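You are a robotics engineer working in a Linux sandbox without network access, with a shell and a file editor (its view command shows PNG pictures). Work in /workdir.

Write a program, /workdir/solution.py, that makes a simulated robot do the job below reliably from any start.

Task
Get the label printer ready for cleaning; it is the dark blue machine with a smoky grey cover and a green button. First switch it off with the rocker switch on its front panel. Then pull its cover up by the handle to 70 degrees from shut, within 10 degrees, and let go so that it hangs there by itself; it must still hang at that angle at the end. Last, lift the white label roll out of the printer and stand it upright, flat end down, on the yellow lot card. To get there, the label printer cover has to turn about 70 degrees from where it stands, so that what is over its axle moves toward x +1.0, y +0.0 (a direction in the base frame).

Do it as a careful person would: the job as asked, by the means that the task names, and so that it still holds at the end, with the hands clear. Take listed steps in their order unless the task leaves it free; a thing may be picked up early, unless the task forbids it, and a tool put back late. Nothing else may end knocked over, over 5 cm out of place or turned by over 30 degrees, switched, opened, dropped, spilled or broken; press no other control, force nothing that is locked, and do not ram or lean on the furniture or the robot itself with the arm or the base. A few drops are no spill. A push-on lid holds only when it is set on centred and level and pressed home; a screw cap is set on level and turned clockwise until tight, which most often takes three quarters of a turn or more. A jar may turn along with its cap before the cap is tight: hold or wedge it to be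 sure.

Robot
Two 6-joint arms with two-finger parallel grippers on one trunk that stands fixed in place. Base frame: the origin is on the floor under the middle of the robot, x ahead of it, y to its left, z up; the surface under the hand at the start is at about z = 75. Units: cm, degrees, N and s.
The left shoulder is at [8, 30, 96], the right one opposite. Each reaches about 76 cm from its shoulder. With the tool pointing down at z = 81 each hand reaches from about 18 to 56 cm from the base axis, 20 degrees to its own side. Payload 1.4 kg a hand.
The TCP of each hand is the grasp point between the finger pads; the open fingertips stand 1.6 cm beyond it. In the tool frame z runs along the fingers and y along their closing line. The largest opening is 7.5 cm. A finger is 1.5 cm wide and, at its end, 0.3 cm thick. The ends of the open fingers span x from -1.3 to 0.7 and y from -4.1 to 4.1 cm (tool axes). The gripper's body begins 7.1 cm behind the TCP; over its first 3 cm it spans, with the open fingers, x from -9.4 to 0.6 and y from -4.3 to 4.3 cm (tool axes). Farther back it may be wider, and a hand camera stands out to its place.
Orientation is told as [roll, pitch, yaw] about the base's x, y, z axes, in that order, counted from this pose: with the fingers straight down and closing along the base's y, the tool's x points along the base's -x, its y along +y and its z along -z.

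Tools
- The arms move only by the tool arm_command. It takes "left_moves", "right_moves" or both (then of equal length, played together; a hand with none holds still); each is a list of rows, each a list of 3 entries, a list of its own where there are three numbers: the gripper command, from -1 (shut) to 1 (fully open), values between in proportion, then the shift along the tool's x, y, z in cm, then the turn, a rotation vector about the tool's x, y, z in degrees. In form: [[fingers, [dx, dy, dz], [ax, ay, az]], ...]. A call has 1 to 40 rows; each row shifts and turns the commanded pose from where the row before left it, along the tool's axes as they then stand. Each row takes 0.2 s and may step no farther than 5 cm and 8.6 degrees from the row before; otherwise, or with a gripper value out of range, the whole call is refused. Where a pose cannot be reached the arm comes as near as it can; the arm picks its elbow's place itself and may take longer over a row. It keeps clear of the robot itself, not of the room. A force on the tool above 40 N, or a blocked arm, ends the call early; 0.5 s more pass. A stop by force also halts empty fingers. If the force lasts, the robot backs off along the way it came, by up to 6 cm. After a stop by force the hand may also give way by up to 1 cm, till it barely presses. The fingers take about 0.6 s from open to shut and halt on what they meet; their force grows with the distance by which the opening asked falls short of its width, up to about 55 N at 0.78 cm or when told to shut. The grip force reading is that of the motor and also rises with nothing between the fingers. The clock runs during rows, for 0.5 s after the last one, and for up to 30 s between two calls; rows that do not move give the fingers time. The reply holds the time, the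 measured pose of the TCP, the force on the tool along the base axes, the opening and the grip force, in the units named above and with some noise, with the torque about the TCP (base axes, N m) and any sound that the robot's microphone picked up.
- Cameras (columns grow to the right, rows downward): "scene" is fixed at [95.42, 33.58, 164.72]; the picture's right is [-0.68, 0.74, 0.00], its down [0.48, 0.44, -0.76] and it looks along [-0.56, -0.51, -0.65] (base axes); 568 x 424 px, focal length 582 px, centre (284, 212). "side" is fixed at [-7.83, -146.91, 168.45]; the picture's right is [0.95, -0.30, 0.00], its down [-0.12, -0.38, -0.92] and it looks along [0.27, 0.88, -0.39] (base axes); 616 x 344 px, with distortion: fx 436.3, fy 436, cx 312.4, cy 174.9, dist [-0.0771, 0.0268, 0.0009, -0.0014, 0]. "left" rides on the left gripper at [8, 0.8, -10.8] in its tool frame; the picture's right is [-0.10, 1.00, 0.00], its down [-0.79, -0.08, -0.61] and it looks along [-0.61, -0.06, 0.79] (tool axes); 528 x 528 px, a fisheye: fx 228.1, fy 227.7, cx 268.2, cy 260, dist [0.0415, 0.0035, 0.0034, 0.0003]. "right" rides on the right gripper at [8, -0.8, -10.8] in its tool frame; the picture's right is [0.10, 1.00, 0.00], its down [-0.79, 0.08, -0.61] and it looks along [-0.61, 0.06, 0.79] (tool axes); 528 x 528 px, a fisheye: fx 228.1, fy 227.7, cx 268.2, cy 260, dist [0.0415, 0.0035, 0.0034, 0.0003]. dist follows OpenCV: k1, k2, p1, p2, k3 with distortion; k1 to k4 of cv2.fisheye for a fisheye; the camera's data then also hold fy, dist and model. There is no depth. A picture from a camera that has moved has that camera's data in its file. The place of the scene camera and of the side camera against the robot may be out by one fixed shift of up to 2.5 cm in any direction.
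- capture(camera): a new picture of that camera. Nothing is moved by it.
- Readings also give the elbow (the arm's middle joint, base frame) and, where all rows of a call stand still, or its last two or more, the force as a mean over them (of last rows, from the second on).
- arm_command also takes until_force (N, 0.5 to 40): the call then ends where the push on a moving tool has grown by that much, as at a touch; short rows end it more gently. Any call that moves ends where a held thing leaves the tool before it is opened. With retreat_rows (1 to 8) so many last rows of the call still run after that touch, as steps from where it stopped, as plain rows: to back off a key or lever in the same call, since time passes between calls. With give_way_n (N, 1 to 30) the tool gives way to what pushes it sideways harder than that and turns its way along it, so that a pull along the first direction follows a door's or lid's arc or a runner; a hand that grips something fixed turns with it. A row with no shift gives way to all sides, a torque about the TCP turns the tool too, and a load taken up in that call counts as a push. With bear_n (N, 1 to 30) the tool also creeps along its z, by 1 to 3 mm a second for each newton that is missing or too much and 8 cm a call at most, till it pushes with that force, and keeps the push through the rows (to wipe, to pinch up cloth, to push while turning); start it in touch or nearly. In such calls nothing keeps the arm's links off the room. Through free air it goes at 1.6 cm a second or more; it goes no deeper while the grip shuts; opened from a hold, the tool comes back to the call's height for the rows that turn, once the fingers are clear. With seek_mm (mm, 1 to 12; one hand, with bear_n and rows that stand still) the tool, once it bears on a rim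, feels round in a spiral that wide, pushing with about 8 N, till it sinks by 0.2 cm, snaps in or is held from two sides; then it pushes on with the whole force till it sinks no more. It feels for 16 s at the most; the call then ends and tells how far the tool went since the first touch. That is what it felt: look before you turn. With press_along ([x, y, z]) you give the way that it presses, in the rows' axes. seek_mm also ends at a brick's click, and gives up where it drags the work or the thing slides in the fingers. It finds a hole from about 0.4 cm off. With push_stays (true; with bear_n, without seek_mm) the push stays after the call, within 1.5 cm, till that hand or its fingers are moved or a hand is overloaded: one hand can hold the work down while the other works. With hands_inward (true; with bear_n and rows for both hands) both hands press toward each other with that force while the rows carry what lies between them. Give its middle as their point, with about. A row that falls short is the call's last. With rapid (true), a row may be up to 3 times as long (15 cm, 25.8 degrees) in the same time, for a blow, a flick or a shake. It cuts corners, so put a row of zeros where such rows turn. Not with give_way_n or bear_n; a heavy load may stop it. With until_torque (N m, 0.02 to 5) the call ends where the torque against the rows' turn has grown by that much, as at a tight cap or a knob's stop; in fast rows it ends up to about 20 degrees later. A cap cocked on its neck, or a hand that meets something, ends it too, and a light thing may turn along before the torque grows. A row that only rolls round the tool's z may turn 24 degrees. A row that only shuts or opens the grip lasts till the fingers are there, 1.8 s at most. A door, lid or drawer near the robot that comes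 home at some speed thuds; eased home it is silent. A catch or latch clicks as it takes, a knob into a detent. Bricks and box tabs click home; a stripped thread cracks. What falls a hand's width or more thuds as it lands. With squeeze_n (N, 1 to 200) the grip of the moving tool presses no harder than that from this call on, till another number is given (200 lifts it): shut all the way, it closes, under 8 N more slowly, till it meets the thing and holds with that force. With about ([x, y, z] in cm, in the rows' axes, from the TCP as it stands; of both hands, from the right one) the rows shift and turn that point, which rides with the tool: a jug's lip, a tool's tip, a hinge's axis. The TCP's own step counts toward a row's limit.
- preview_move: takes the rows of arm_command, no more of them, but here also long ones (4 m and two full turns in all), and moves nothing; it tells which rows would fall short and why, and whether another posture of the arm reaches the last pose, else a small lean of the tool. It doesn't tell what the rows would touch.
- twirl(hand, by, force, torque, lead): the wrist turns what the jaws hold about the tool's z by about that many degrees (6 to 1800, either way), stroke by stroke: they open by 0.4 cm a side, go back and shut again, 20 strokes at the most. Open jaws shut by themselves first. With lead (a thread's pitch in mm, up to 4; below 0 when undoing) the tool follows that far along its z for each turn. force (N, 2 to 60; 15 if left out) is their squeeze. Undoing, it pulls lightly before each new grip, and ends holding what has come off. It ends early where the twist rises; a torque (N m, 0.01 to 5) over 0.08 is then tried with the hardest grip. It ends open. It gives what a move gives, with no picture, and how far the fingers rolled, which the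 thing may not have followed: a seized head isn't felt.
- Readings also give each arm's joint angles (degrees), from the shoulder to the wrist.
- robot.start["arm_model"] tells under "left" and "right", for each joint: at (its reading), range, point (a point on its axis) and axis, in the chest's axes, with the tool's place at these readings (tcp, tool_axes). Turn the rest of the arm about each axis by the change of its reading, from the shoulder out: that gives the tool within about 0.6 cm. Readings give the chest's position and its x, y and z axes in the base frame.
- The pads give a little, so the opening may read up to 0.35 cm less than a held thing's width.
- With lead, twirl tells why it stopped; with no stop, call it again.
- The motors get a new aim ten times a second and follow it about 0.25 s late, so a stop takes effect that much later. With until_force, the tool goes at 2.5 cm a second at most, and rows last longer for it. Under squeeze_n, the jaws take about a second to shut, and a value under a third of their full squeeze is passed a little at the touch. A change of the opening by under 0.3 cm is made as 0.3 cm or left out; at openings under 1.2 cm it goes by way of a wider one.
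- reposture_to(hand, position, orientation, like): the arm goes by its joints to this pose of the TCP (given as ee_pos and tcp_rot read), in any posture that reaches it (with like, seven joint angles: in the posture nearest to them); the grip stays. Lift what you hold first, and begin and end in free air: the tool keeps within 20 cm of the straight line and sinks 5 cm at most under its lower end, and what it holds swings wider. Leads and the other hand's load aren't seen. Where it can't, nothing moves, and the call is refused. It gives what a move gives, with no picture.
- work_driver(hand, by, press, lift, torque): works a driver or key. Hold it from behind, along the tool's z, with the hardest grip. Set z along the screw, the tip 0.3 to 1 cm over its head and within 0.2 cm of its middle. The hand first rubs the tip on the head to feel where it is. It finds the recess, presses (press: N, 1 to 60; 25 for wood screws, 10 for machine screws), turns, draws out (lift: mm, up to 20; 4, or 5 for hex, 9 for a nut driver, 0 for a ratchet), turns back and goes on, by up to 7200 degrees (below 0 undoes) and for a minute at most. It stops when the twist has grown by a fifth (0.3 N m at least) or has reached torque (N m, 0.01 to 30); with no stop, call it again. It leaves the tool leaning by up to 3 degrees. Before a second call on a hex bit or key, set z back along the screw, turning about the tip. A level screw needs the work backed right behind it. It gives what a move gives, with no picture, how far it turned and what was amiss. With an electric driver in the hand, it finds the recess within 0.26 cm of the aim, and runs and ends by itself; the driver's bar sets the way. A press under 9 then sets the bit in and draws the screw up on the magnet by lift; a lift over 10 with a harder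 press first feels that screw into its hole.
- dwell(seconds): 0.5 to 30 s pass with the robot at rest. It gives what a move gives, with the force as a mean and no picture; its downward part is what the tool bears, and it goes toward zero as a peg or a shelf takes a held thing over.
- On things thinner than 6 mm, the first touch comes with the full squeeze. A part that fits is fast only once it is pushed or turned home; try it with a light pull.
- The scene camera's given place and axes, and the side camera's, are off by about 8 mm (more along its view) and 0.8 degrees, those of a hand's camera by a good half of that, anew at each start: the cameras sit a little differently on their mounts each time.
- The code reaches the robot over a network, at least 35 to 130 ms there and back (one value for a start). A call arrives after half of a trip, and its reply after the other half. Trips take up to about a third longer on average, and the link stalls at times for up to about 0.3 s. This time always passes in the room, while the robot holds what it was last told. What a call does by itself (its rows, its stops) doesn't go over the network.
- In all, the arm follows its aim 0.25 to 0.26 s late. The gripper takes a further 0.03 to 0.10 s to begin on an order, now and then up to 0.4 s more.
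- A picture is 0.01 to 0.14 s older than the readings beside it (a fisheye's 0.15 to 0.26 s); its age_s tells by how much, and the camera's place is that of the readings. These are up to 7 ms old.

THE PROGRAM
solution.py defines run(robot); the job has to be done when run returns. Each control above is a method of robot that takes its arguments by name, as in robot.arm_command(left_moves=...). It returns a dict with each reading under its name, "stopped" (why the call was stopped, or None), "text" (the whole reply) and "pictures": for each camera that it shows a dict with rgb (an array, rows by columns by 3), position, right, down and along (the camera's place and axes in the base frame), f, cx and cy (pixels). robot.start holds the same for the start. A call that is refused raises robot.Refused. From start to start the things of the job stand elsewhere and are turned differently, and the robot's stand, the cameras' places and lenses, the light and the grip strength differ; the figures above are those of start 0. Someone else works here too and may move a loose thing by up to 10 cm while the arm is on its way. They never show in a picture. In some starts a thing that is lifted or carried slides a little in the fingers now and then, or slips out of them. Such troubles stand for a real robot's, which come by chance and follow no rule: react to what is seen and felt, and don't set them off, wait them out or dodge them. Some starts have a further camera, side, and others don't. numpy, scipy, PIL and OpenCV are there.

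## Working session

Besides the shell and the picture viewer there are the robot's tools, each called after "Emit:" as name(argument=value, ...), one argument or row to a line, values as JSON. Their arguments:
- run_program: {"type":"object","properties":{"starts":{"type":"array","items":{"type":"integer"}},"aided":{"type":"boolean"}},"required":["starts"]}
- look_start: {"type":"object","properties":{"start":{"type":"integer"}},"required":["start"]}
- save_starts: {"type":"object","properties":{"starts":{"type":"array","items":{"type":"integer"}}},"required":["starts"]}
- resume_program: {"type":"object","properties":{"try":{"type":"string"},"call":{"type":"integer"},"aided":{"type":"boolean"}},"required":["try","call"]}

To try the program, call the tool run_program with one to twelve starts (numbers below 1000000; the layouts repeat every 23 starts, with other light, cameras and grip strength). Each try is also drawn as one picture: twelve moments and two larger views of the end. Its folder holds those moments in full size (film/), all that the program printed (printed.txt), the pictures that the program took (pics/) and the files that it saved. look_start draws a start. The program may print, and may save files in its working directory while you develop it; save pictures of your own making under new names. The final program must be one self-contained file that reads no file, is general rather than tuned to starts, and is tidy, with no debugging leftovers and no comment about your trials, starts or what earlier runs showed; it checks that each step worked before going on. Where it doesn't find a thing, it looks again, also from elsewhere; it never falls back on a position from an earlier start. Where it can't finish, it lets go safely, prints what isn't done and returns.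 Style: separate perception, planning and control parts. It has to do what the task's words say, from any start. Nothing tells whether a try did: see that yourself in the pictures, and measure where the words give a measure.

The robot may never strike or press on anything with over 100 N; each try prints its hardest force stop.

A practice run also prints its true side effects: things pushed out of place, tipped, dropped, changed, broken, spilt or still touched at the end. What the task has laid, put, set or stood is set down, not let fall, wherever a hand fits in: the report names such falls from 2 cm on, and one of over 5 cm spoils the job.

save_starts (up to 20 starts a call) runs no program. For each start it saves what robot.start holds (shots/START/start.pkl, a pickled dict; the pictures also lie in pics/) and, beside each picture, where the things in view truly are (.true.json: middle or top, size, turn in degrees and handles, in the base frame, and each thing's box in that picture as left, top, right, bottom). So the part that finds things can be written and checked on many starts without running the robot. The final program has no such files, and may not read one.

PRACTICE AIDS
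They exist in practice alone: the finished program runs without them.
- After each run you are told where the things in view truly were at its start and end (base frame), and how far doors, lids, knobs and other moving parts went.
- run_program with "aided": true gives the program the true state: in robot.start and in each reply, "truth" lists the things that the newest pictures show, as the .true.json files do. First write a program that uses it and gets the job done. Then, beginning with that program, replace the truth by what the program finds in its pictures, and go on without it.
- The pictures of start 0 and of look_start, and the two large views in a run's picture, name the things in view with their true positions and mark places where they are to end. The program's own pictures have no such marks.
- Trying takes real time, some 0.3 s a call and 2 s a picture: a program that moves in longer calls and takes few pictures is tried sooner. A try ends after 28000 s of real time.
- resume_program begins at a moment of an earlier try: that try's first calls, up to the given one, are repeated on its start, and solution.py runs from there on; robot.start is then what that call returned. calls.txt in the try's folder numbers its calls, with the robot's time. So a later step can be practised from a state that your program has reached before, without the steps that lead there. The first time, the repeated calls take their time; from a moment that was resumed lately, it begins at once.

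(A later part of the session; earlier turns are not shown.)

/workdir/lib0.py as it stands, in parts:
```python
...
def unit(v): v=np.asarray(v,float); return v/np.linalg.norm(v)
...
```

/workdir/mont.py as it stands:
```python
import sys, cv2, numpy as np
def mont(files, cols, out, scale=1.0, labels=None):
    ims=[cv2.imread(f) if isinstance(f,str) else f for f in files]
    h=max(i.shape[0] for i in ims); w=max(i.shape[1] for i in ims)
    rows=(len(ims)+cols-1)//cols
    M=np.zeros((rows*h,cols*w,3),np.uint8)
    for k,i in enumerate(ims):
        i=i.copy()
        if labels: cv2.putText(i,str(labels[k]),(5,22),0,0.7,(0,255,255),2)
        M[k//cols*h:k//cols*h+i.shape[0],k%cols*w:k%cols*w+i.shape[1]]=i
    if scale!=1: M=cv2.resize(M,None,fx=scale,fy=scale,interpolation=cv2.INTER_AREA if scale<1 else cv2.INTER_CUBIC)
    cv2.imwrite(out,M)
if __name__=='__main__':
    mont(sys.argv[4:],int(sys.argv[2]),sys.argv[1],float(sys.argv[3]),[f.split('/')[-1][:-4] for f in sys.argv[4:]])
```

Emit:
run_program(
  starts=[1],
  aided=true,
)

```text
start 1: the program ran to its end; ended at 23 s after 25 calls; force stops 0; side effects: none; picture: runs/003_start1/film.png
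truly, at the start (base frame, cm): label printer power switch middle [48.2, -1.2, 82.8], turned to 50.0 degrees (shut 0.0, open 50.0); label printer cover middle [67.9, -10.0, 92.8], turned to -0.0 degrees (shut 0.0, open 100.0); lot card middle [29.0, -7.0, 75.0], turned -85.0 degrees; date coder heat switch middle [47.3, 34.0, 81.8], turned to -0.0 degrees (shut 0.0, open 50.0); check weigher power switch middle [49.2, -37.2, 82.8], turned to 50.0 degrees (shut 0.0, open 50.0); pre-inked stamp middle [35.0, -21.0, 78.9], turned -90.0 degrees; label printer print button middle [49.0, -17.8, 82.9], slid to -0.0 (shut 0.0, open 0.5); packing list middle [32.0, 20.0, 75.0], its own corners [[23.9, 10.0, 75.0], [38.6, 9.0, 75.0], [40.1, 30.0, 75.0], [25.4, 31.0, 75.0]], 100% lying open; sample pouch middle [32.0, 52.0, 75.2]; check weigher tare button middle [50.0, -58.0, 82.9], slid to -0.0 (shut 0.0, open 0.5); check weigher pan middle [65.5, -48.0, 86.8], slid to -0.0 (shut -0.3, open 1.1); pouch sealer time dial middle [47.9, 62.0, 82.2], turned to 0.0 degrees (shut 0.0, open 120.0); date coder arm middle [70.0, 24.0, 105.8], turned to -0.0 degrees (shut 0.0, open 34.0); pouch sealer power switch middle [48.2, 69.5, 82.8], turned to 50.0 degrees (shut 0.0, open 50.0); sample pouch middle [32.0, 68.0, 75.2]; code scanner power switch middle [49.2, -72.0, 82.8], turned to 50.0 degrees (shut 0.0, open 50.0)
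truly, at the end (base frame, cm): label printer power switch middle [48.2, -1.2, 82.8], turned to 50.0 degrees (shut 0.0, open 50.0); label printer cover middle [67.9, -10.0, 92.8], turned to -0.0 degrees (shut 0.0, open 100.0); lot card middle [29.0, -7.0, 75.0], turned -85.0 degrees; date coder heat switch middle [47.3, 34.0, 81.8], turned to -0.0 degrees (shut 0.0, open 50.0); label printer print button middle [49.0, -17.8, 82.9], slid to -0.0 (shut 0.0, open 0.5); packing list middle [32.0, 20.0, 75.0], its own corners [[23.9, 10.0, 75.0], [38.6, 9.0, 75.0], [40.1, 30.0, 75.0], [25.4, 31.0, 75.0]], 100% lying open; pre-inked stamp middle [35.0, -21.0, 78.9], turned -90.0 degrees; sample pouch middle [32.0, 52.0, 75.2]; check weigher power switch middle [49.2, -37.2, 82.8], turned to 50.0 degrees (shut 0.0, open 50.0); pouch sealer time dial middle [47.9, 62.0, 82.2], turned to 0.0 degrees (shut 0.0, open 120.0); date coder arm middle [70.0, 24.0, 105.8], turned to -0.0 degrees (shut 0.0, open 34.0); pouch sealer power switch middle [48.2, 69.5, 82.8], turned to 50.0 degrees (shut 0.0, open 50.0); sample pouch middle [32.0, 68.0, 75.2]; check weigher pan middle [65.5, -48.0, 86.8], slid to -0.0 (shut -0.3, open 1.1); weighing cup middle [87.0, -26.5, 79.0], turned -90.0 degrees
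truly, parts that move: label printer power switch turns from 0 (shut) to 50 (open) degrees: 50 at the start, 50 to 50 on the way, 50 at the end; label printer cover turns from 0 (shut) to 100 (open) degrees: -0 at the start, -0 to -0 on the way, -0 at the end; date coder heat switch turns from 0 (shut) to 50 (open) degrees: -0 at the start, -0 to -0 on the way, -0 at the end; check weigher power switch turns from 0 (shut) to 50 (open) degrees: 50 at the start, 50 to 50 on the way, 50 at the end; label printer print button slides from 0 (shut) to 5 (open) mm: -0 at the start, -0 to -0 on the way, -0 at the end; check weigher tare button slides from 0 (shut) to 5 (open) mm: -0 at the start, -0 to -0 on the way, -0 at the end; check weigher pan slides from -3 (shut) to 11 (open) mm: -0 at the start, -0 to -0 on the way, -0 at the end; pouch sealer time dial turns from 0 (shut) to 120 (open) degrees: 0 at the start, 0 to 0 on the way, 0 at the end
]
    ["right joints allow a turn about the tool's z of: [90.0, 0.0]"]
taken
dict_keys(['stopped', 'text', 'taken', 'truth', 'pictures'])
t 5.1 cmd [ 42.2 -10.   92. ] meas [41.95 -9.96 92.39] dp [-0.25  0.04  0.39] dR [-0.   0.  -0.2] F [-5.3, -2.3, -1.0] w 7.5 0.1 q [26.4, 42.4, 0.0, 59.2, 78.4, 90.0, 26.6] stop None pics []
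    ["right joints allow a turn about the tool's z of: [90.0, -150.0]"]
t 6.3 cmd [42.2 -2.  90. ] meas [42.22 -1.97 90.37] dp [0.02 0.03 0.37] dR [ 0.4 -0.5  0.2] F [-9.4, -6.7, -2.3] w 7.5 0.1 q [34.6, 57.3, 0.0, 37.0, 85.2, 89.9, 34.4] stop None pics []
    ["right joints allow a turn about the tool's z of: [80.0, -10.0]"]
t 8.2 cmd [ 42.2 -10.  104. ] meas [ 42.35  -9.63 103.52] dp [ 0.15  0.37 -0.48] dR [-0.1  0.8  0.2] F [8.0, 4.6, 5.9] w 7.5 0.1 q [30.2, 28.8, 0.0, 55.0, 79.5, 99.5, 28.6] stop None pics []
    ["right joints allow a turn about the tool's z of: [90.0, -150.0]"]
t 9.6 cmd [ 46.2 -10.  108. ] meas [ 46.39  -9.91 107.58] dp [ 0.19  0.09 -0.42] dR [ 0.   1.  -0.3] F [2.5, 2.1, 0.4] w 7.5 0.0 q [32.2, 15.1, 0.0, 72.9, 52.9, 111.9, 24.6] stop None pics []
    ["right joints allow a turn about the tool's z of: [90.0, -140.0]"]
t 10.8 cmd [ 46.2 -10.  100. ] meas [46.48 -9.9  99.68] dp [ 0.28  0.1  -0.32] dR [-0.   0.7 -0.3] F [4.5, 2.8, 2.0] w 7.5 0.1 q [35.4, 5.2, 0.0, 112.2, 8.8, 120.1, 20.1] stop None pics []
    ["right joints allow a turn about the tool's z of: [100.0, -140.0]"]
t 14.0 cmd [ 46.2 -10.  100. ] meas [46.24 -9.91 99.69] dp [ 0.04  0.09 -0.31] dR [-0.7  0.7  0.3] F [3.0, 1.7, 0.8] w 7.5 0.1 q [31.2, -1.9, 0.0, 128.8, -2.0, 116.6, 106.4] stop None pics []
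    ["right joints allow a turn about the tool's z of: [10.0, -230.0]"]
t 15.2 cmd [ 50.2 -10.   96. ] meas [50.14 -9.58 96.53] dp [-0.06  0.42  0.53] dR [ 0.6 -0.5  0.3] F [0.1, -0.2, 4.4] w 7.5 0.0 q [29.8, 17.8, 0.0, 140.4, -57.4, 119.0, 95.9] stop None pics []
    ["right joints allow a turn about the tool's z of: [20.0, -210.0]"]
t 21.4 cmd [ 46.2 -10.  102. ] meas [ 46.22  -9.93 102.22] dp [0.02 0.07 0.22] dR [ 0.8  0.1 -0.1] F [0.5, 0.6, 2.4] w 7.5 0.1 q [43.3, 7.5, 0.0, 112.2, 8.6, 126.2, -64.0] stop None pics []
    ["right joints allow a turn about the tool's z of: [190.0, -50.0]"]
t 22.6 cmd [ 50.2 -10.   96. ] meas [50.32 -9.49 96.62] dp [0.12 0.51 0.62] dR [ 0.8 -0.4  0.5] F [-1.4, 0.5, 4.1] w 7.5 0.0 q [41.6, 25.2, 0.0, 126.7, -49.3, 130.3, -80.9] stop None pics []
    ["right joints allow a turn about the tool's z of: [200.0, -30.0]"]
```

```bash
cd /workdir; ls -R runs | head -70; cut -c1-300 runs/003_start1/printed.txt | head -50; cat runs/003_start1/calls.txt | cut -c1-200
```

```text
runs:
003_start1

runs/003_start1:
calls.txt
film
film.png
log.pkl
pics
printed.txt
solution.py

runs/003_start1/film:
00_0s.png
01_5s.png
02_5s.png
03_11s.png
04_11s.png
05_15s.png
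06_15s.png
07_21s.png
08_21s.png
09_23s.png
10_23s.png
11_23s.png

runs/003_start1/pics:
000_left.json
000_left.png
000_right.json
000_right.png
000_scene.json
000_scene.png
000_side.json
000_side.png
003_right.json
003_right.png
006_right.json
006_right.png
008_right.json
008_right.png
010_right.json
010_right.png
012_right.json
012_right.png
015_right.json
015_right.png
017_right.json
017_right.png
019_right.json
019_right.png
020_scene.json
020_scene.png
021_side.json
021_side.png
024_right.json
024_right.png
026_right.json
026_right.png
027_scene.json
027_scene.png
028_side.json
028_side.png
[{'name': 'label printer power switch', 'centre': [48.2, -1.2, 82.8], 'handles': [[47.9, -1.2, 83.4]], 'moves': 'turns', 'axis': [0.0, 1.0, 0.0], 'pivot': [48.8, -1.2, 81.4], 'now': 50.0, 'shut_open': [0.0, 50.0]}, {'name': 'label printer cover', 'centre': [67.9, -10.0, 92.8], 'handles': [[56.4, -10
t 1.6 cmd [ 36. -30. 100.] meas [ 35.93 -30.16  99.4 ] dp [-0.07 -0.16 -0.6 ] dR [-0.3  0.7  0.2] F [0.1, 0.1, -2.4] w 7.5 0.0 q [-0.1, 16.4, 0.0, 82.7, 81.6, 90.3, -0.4] stop None pics []
    ["right joints allow a turn about the tool's z of: [120.0, -120.0]"]
clock: 1.6
left_ee_pos: [39.66, 29.74, 88.54]
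left_tcp_rot: [-0.4, 0.1, -0.5]
left_wrist_force: [-0.7, 0.6, -1.0]
left_ft_torque: [0.0, -0.02, -0.01]
left_gripper_width: 7.5
left_gripper_force: 0.1
left_joint angles: [0.3, 26.7, 0.0, 93.2, 60.1, 89.6, -0.3]
left_elbow: [19.9, 29.89, 119.6]
right_ee_pos: [35.93, -30.16, 99.4]
right_tcp_rot: [-0.3, 0.7, 0.2]
right_wrist_force: [0.1, 0.1, -2.4]
right_ft_torque: [-0.01, 0.0, 0.0]
right_gripper_width: 7.5
right_gripper_force: 0.0
right_joint angles: [-0.1, 16.4, 0.0, 82.7, 81.6, 90.3, -0.4]
right_elbow: [15.5, -30.0, 121.3]
right joints allow a turn about the tool's z of: [120.0, -120.0]
chest position: [0.0, -0.0, 95.99]
chest axes: [[1.0, 0.0, 0.0], [0.0, 1.0, 0.0], [0.0, 0.0, 1.0]]
t 3.7 cmd [ 36.2 -10.  100. ] meas [ 36.25 -10.03 100.15] dp [ 0.05 -0.03  0.15] dR [ 0.5 -0.5  0.3] F [5.3, 2.7, 3.5] w 7.5 0.1 q [29.9, 29.6, 0.0, 62.1, 87.6, 89.9, 29.6] stop None pics []
    ["right joints allow a turn about the tool's z of: [90.0, 0.0]"]
taken
dict_keys(['stopped', 'text', 'taken', 'truth', 'pictures'])
t 5.1 cmd [ 42.2 -10.   92. ] meas [41.95 -9.96 92.39] dp [-0.25  0.04  0.39] dR [-0.   0.  -0.2] F [-5.3, -2.3, -1.0] w 7.5 0.1 q [26.4, 42.4, 0.0, 59.2, 78.4, 90.0, 26.6] stop None pics []
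    ["right joints allow a turn about the tool's z of: [90.0, -150.0]"]
t 6.3 cmd [42.2 -2.  90. ] meas [42.22 -1.97 90.37] dp [0.02 0.03 0.37] dR [ 0.4 -0.5  0.2] F [-9.4, -6.7, -2.3] w 7.5 0.1 q [34.6, 57.3, 0.0, 37.0, 85.2, 89.9, 34.4] stop None pics []
    ["right joints allow a turn about the tool's z of: [80.0, -10.0]"]
t 8.2 cmd [ 42.2 -10.  104. ] meas [ 42.35  -9.63 103.52] dp [ 0.15  0.37 -0.48] dR [-0.1  0.8  0.2] F [8.0, 4.6, 5.9] w 7.5 0.1 q [30.2, 28.8, 0.0, 55.0, 79.5, 99.5, 28.6] stop None pics []
    ["right joints allow a turn about the tool's z of: [90.0, -150.0]"]
t 9.6 cmd [ 46.2 -10.  108. ] meas [ 46.39  -9.91 107.58] dp [ 0.19  0.09 -0.42] dR [ 0.   1.  -0.3] F [2.5, 2.1, 0.4] w 7.5 0.0 q [32.2, 15.1, 0.0, 72.9, 52.9, 111.9, 24.6] stop None pics []
    ["right joints allow a turn about the tool's z of: [90.0, -140.0]"]
t 10.8 cmd [ 46.2 -10.  100. ] meas [46.48 -9.9  99.68] dp [ 0.28  0.1  -0.32] dR [-0.   0.7 -0.3] F [4.5, 2.8, 2.0] w 7.5 0.1 q [35.4, 5.2, 0.0, 112.2, 8.8, 120.1, 20.1] stop None pics []
    ["right joints allow a turn about the tool's z of: [100.0, -140.0]"]
t 14.0 cmd [ 46.2 -10.  100. ] meas [46.24 -9.91 99.69] dp [ 0.04  0.09 -0.31] dR [-0.7  0.7  0.3] F [3.0, 1.7, 0.8] w 7.5 0.1 q [31.2, -1.9, 0.0, 128.8, -2.0, 116.6, 106.4] stop None pics []
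    ["right joints allow a turn about the tool's z of: [10.0, -230.0]"]
t 15.2 cmd [ 50.2 -10.   96. ] meas [50.14 -9.58 96.53] dp [-0.06  0.42  0.53] dR [ 0.6 -0.5  0.3] F [0.1, -0.2, 4.4] w 7.5 0.0 q [29.8, 17.8, 0.0, 140.4, -57.4, 119.0, 95.9] stop None pics []
    ["right joints allow a turn about the tool's z of: [20.0, -210.0]"]
t 21.4 cmd [ 46.2 -10.  102. ] meas [ 46.22  -9.93 102.22] dp [0.02 0.07 0.22] dR [ 0.8  0.1 -0.1] F [0.5, 0.6, 2.4] w 7.5 0.1 q [43.3, 7.5, 0.0, 112.2, 8.6, 126.2, -64.0] stop None pics []
    ["right joints allow a turn about the tool's z of: [190.0, -50.0]"]
t 22.6 cmd [ 50.2 -10.   96. ] meas [50.32 -9.49 96.62] dp [0.12 0.51 0.62] dR [ 0.8 -0.4  0.5] F [-1.4, 0.5, 4.1] w 7.5 0.0 q [41.6, 25.2, 0.0, 126.7, -49.3, 130.3, -80.9] stop None pics []
    ["right joints allow a turn about the tool's z of: [200.0, -30.0]"]
1 1.6 s arm_command
2 3.7 s arm_command
3 3.8 s capture
4 5.1 s arm_command
5 5.2 s capture
6 6.3 s arm_command
7 6.4 s capture
8 8.2 s arm_command
9 8.2 s capture
10 9.6 s arm_command
11 9.6 s capture
12 10.8 s arm_command
13 10.8 s capture
14 14.0 s arm_command
15 14.1 s capture
16 15.2 s arm_command
17 15.3 s capture
18 15.3 s capture
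19 15.4 s capture
20 21.4 s arm_command
21 21.4 s capture
22 22.6 s arm_command
23 22.7 s capture
24 22.7 s capture
25 22.8 s capture
```

```bash
cd /workdir; P=runs/003_start1/pics; python3 mont.py v/a.png 3 1 $P/003_right.png $P/006_right.png $P/008_right.png $P/010_right.png $P/012_right.png $P/015_right.png $P/017_right.png $P/019_right.png $P/026_right.png
```

```text
(no output)
```

View /workdir/v/a.png

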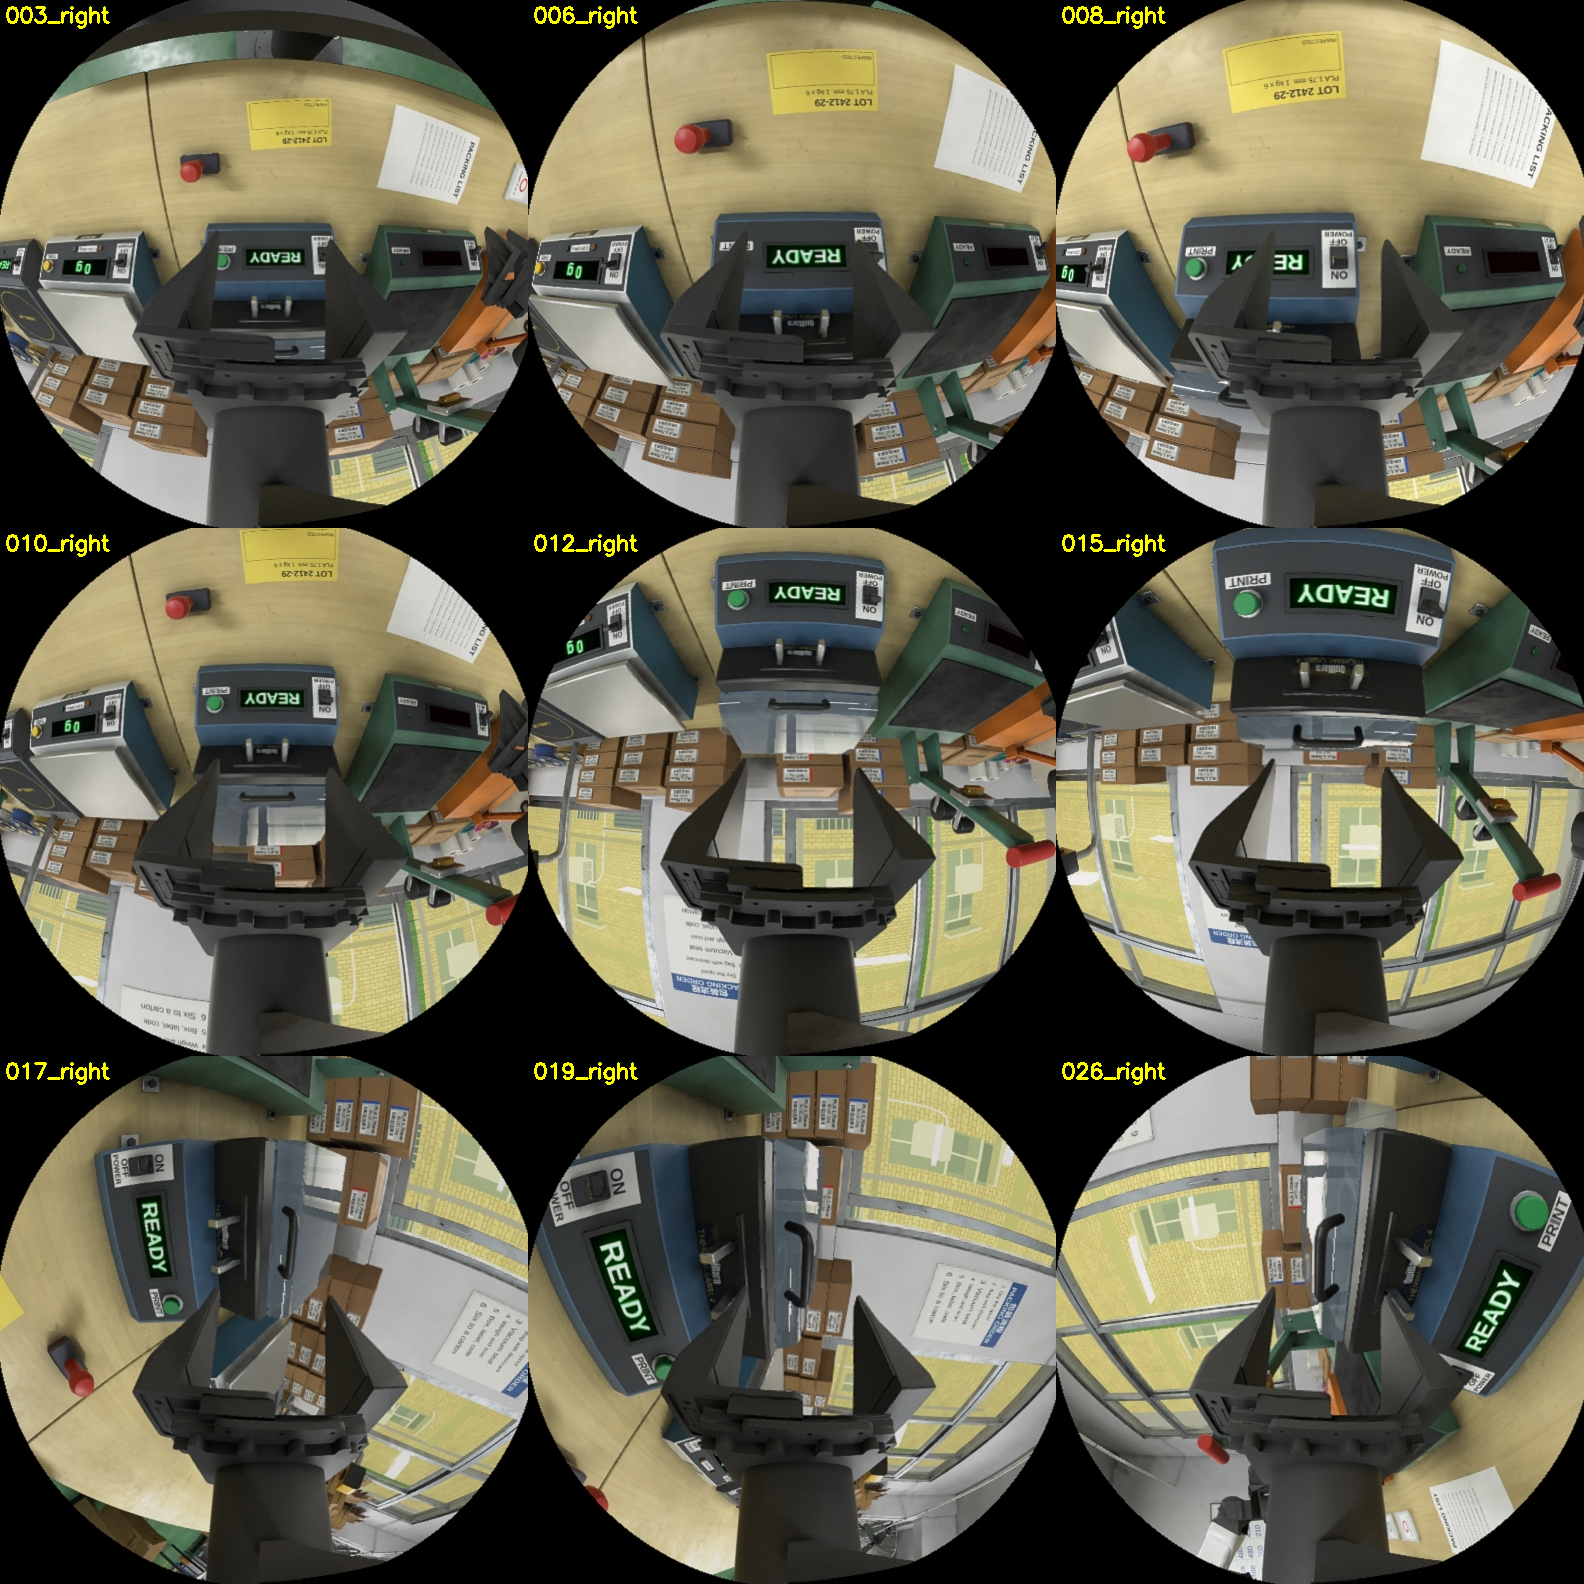

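View /workdir/runs/003_start1/film.png

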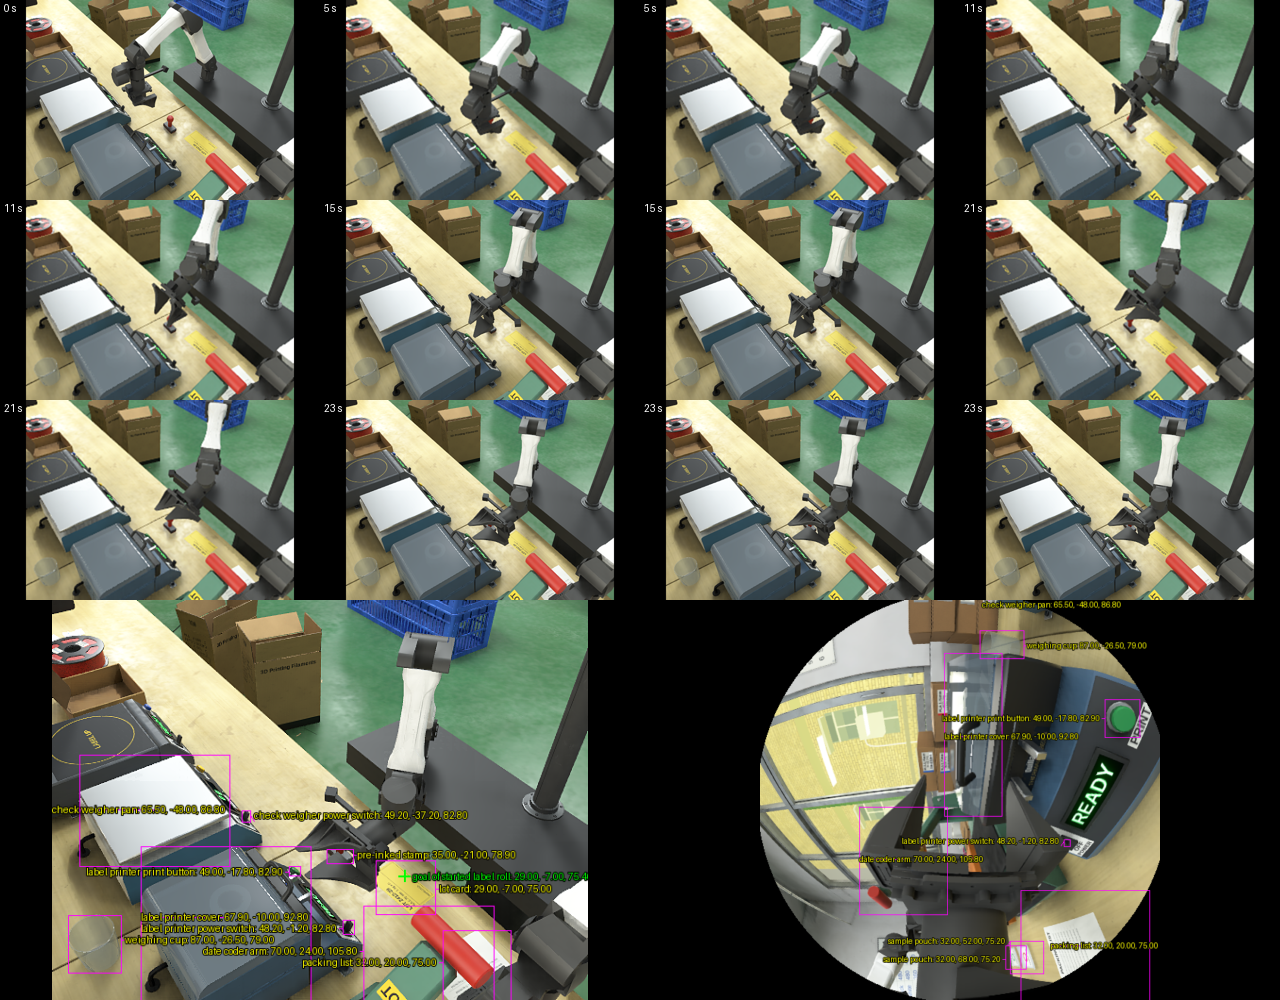

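```bash
cd /workdir; cat > cam.py <<'E'
import numpy as np, cv2, json
from lib0 import *
class Cam:
    def __init__(s,p):
        s.t=np.array(p['position'],float); s.R=Rot.from_matrix(np.array([p['right'],p['down'],p['along']],float).T).as_matrix()
        s.f=np.array([p['f'],p.get('fy',p['f'])]); s.c=np.array([p['cx'],p['cy']]); s.k=np.array(p.get('dist',[0]*5),float); s.model=p.get('model','pinhole')
        s.rgb=p.get('rgb')
    def projc(s,X):
        X=np.asarray(X,float)
        if s.model=='fisheye':
            r=np.hypot(X[...,0],X[...,1])+1e-12; th=np.arctan2(r,X[...,2]); t2=th*th
            d=th*(1+t2*(s.k[0]+t2*(s.k[1]+t2*(s.k[2]+t2*s.k[3]))))
            return X[...,:2]*(d/r)[...,None]*s.f+s.c
        x=X[...,0]/X[...,2]; y=X[...,1]/X[...,2]; r2=x*x+y*y; k=s.k
        g=1+r2*(k[0]+r2*(k[1]+r2*k[4]))
        return np.stack([x*g+2*k[2]*x*y+k[3]*(r2+2*x*x), y*g+k[2]*(r2+2*y*y)+2*k[3]*x*y],-1)*s.f+s.c
    def proj(s,X): return s.projc((np.asarray(X,float)-s.t)@s.R)
    def rayc(s,uv):
        m=(np.asarray(uv,float)-s.c)/s.f
        if s.model=='fisheye':
            d=np.linalg.norm(m,axis=-1)+1e-12; th=d.copy()
            for _ in range(8):
                t2=th*th; th=d/(1+t2*(s.k[0]+t2*(s.k[1]+t2*(s.k[2]+t2*s.k[3]))))
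            return np.concatenate([m*(np.sin(th)/d)[...,None],np.cos(th)[...,None]],-1)
        v=np.concatenate([m,np.ones(m.shape[:-1]+(1,))],-1)
        for _ in range(8): v[...,:2]+=m-(s.projc(v)-s.c)/s.f
        return v/np.linalg.norm(v,axis=-1,keepdims=True)
    def ray(s,uv): return s.rayc(uv)@s.R.T
    def rect(s,o,u,v,ur,vr,ppc):
        U,V=np.meshgrid(np.arange(ur[0],ur[1],np.sign(ur[1]-ur[0])/ppc),np.arange(vr[0],vr[1],np.sign(vr[1]-vr[0])/ppc))
        uv=s.proj(np.asarray(o)+U[...,None]*np.asarray(u)+V[...,None]*np.asarray(v)).astype(np.float32)
        return cv2.remap(s.rgb,uv[...,0],uv[...,1],cv2.INTER_CUBIC)
def load(path):
    p=json.load(open(path[:-4]+'.json')); p['rgb']=cv2.imread(path)[...,::-1].copy(); return Cam(p)
E
python3 -c "
from cam import *
from mont import *
P='runs/003_start1/pics/'
ims=[];L=[]
for n in ['003','008','010','012','015','017','019','026']:
    c=load(P+n+'_right.png')
    im=c.rect([48.8,-10,81.4],[0,1,0],[.643,0,.766],(16,-16),(8,-8),25)[...,::-1].copy()
    cv2.drawMarker(im,(400,200),(0,0,255)); cv2.drawMarker(im,(400-220,200),(0,0,255))
    ims.append(im);L.append(n)
mont(ims,2,'v/a.png',1,L)
"
```

```text
(no output)
```

View /workdir/v/a.png

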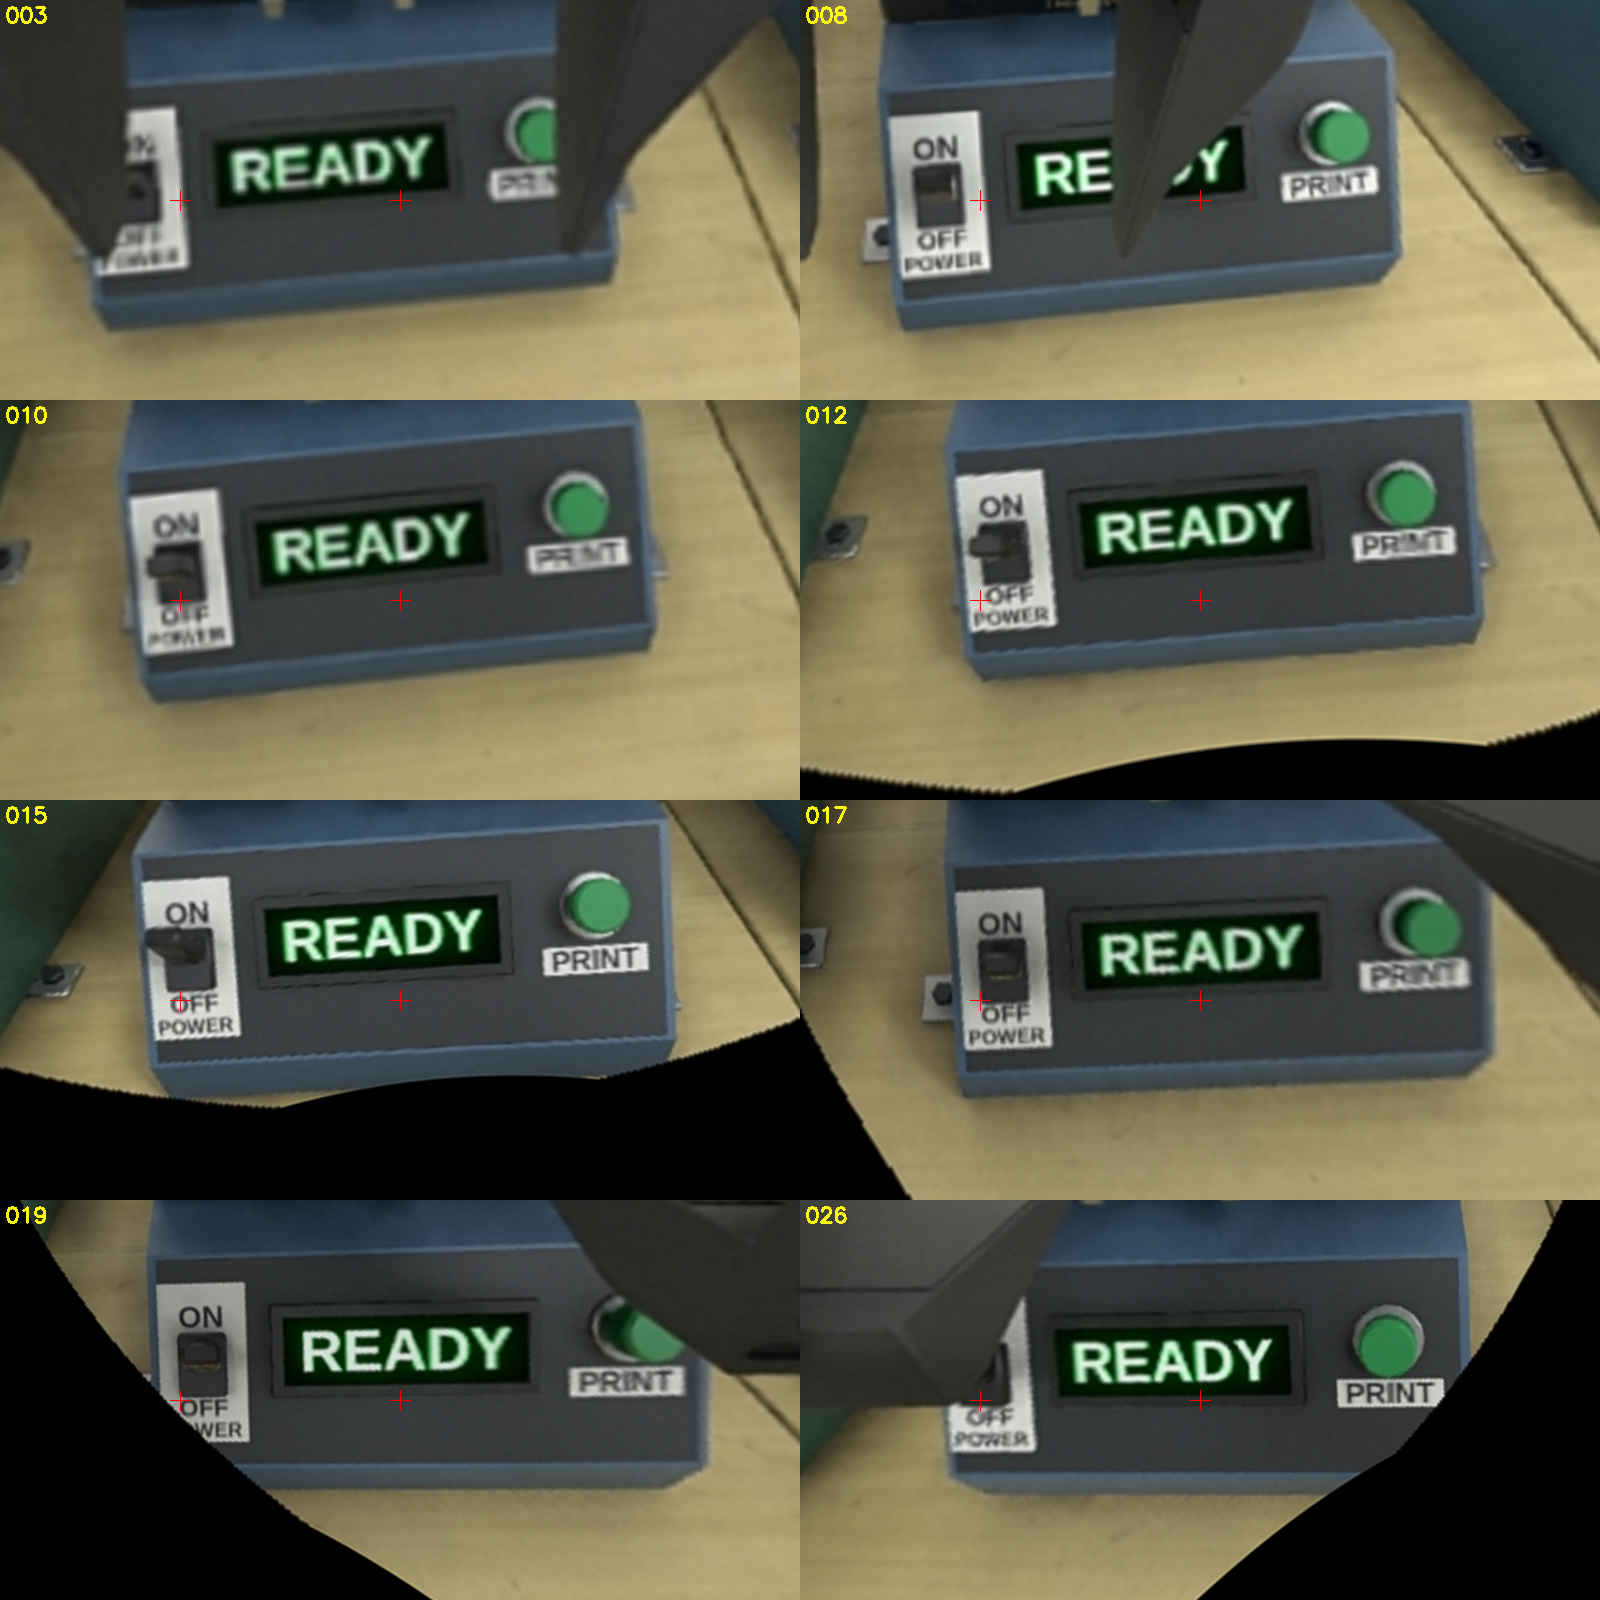

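```bash
cd /workdir; cat >> cam.py <<'E'
def look(c,at,f=900,size=(800,700),up=(0,0,1)):
    z=unit(np.asarray(at)-c.t); x=unit(np.cross(z,up)); y=np.cross(z,x)
    U,V=np.meshgrid(np.arange(size[0])-size[0]/2,np.arange(size[1])-size[1]/2)
    D=U[...,None]*x+V[...,None]*y+f*z
    uv=c.projc(D@c.R).astype(np.float32)
    v=Cam(dict(position=c.t,right=x,down=y,along=z,f=f,cx=size[0]/2,cy=size[1]/2))
    v.rgb=cv2.remap(c.rgb,uv[...,0],uv[...,1],cv2.INTER_CUBIC)
    return v
def gam(im,g=0.6): return (255*(im/255.)**g).astype(np.uint8)
E
python3 -c "
from cam import *
from mont import *
P='runs/003_start1/pics/'
ims=[];L=[]
for n,f in [('012',750),('015',550),('019',480),('026',480)]:
    c=load(P+n+'_right.png')
    ims.append(gam(look(c,[55,-10,89],f).rgb[...,::-1]));L.append(n)
mont(ims,2,'v/a.png',1,L)
"
```

```text
(no output)
```

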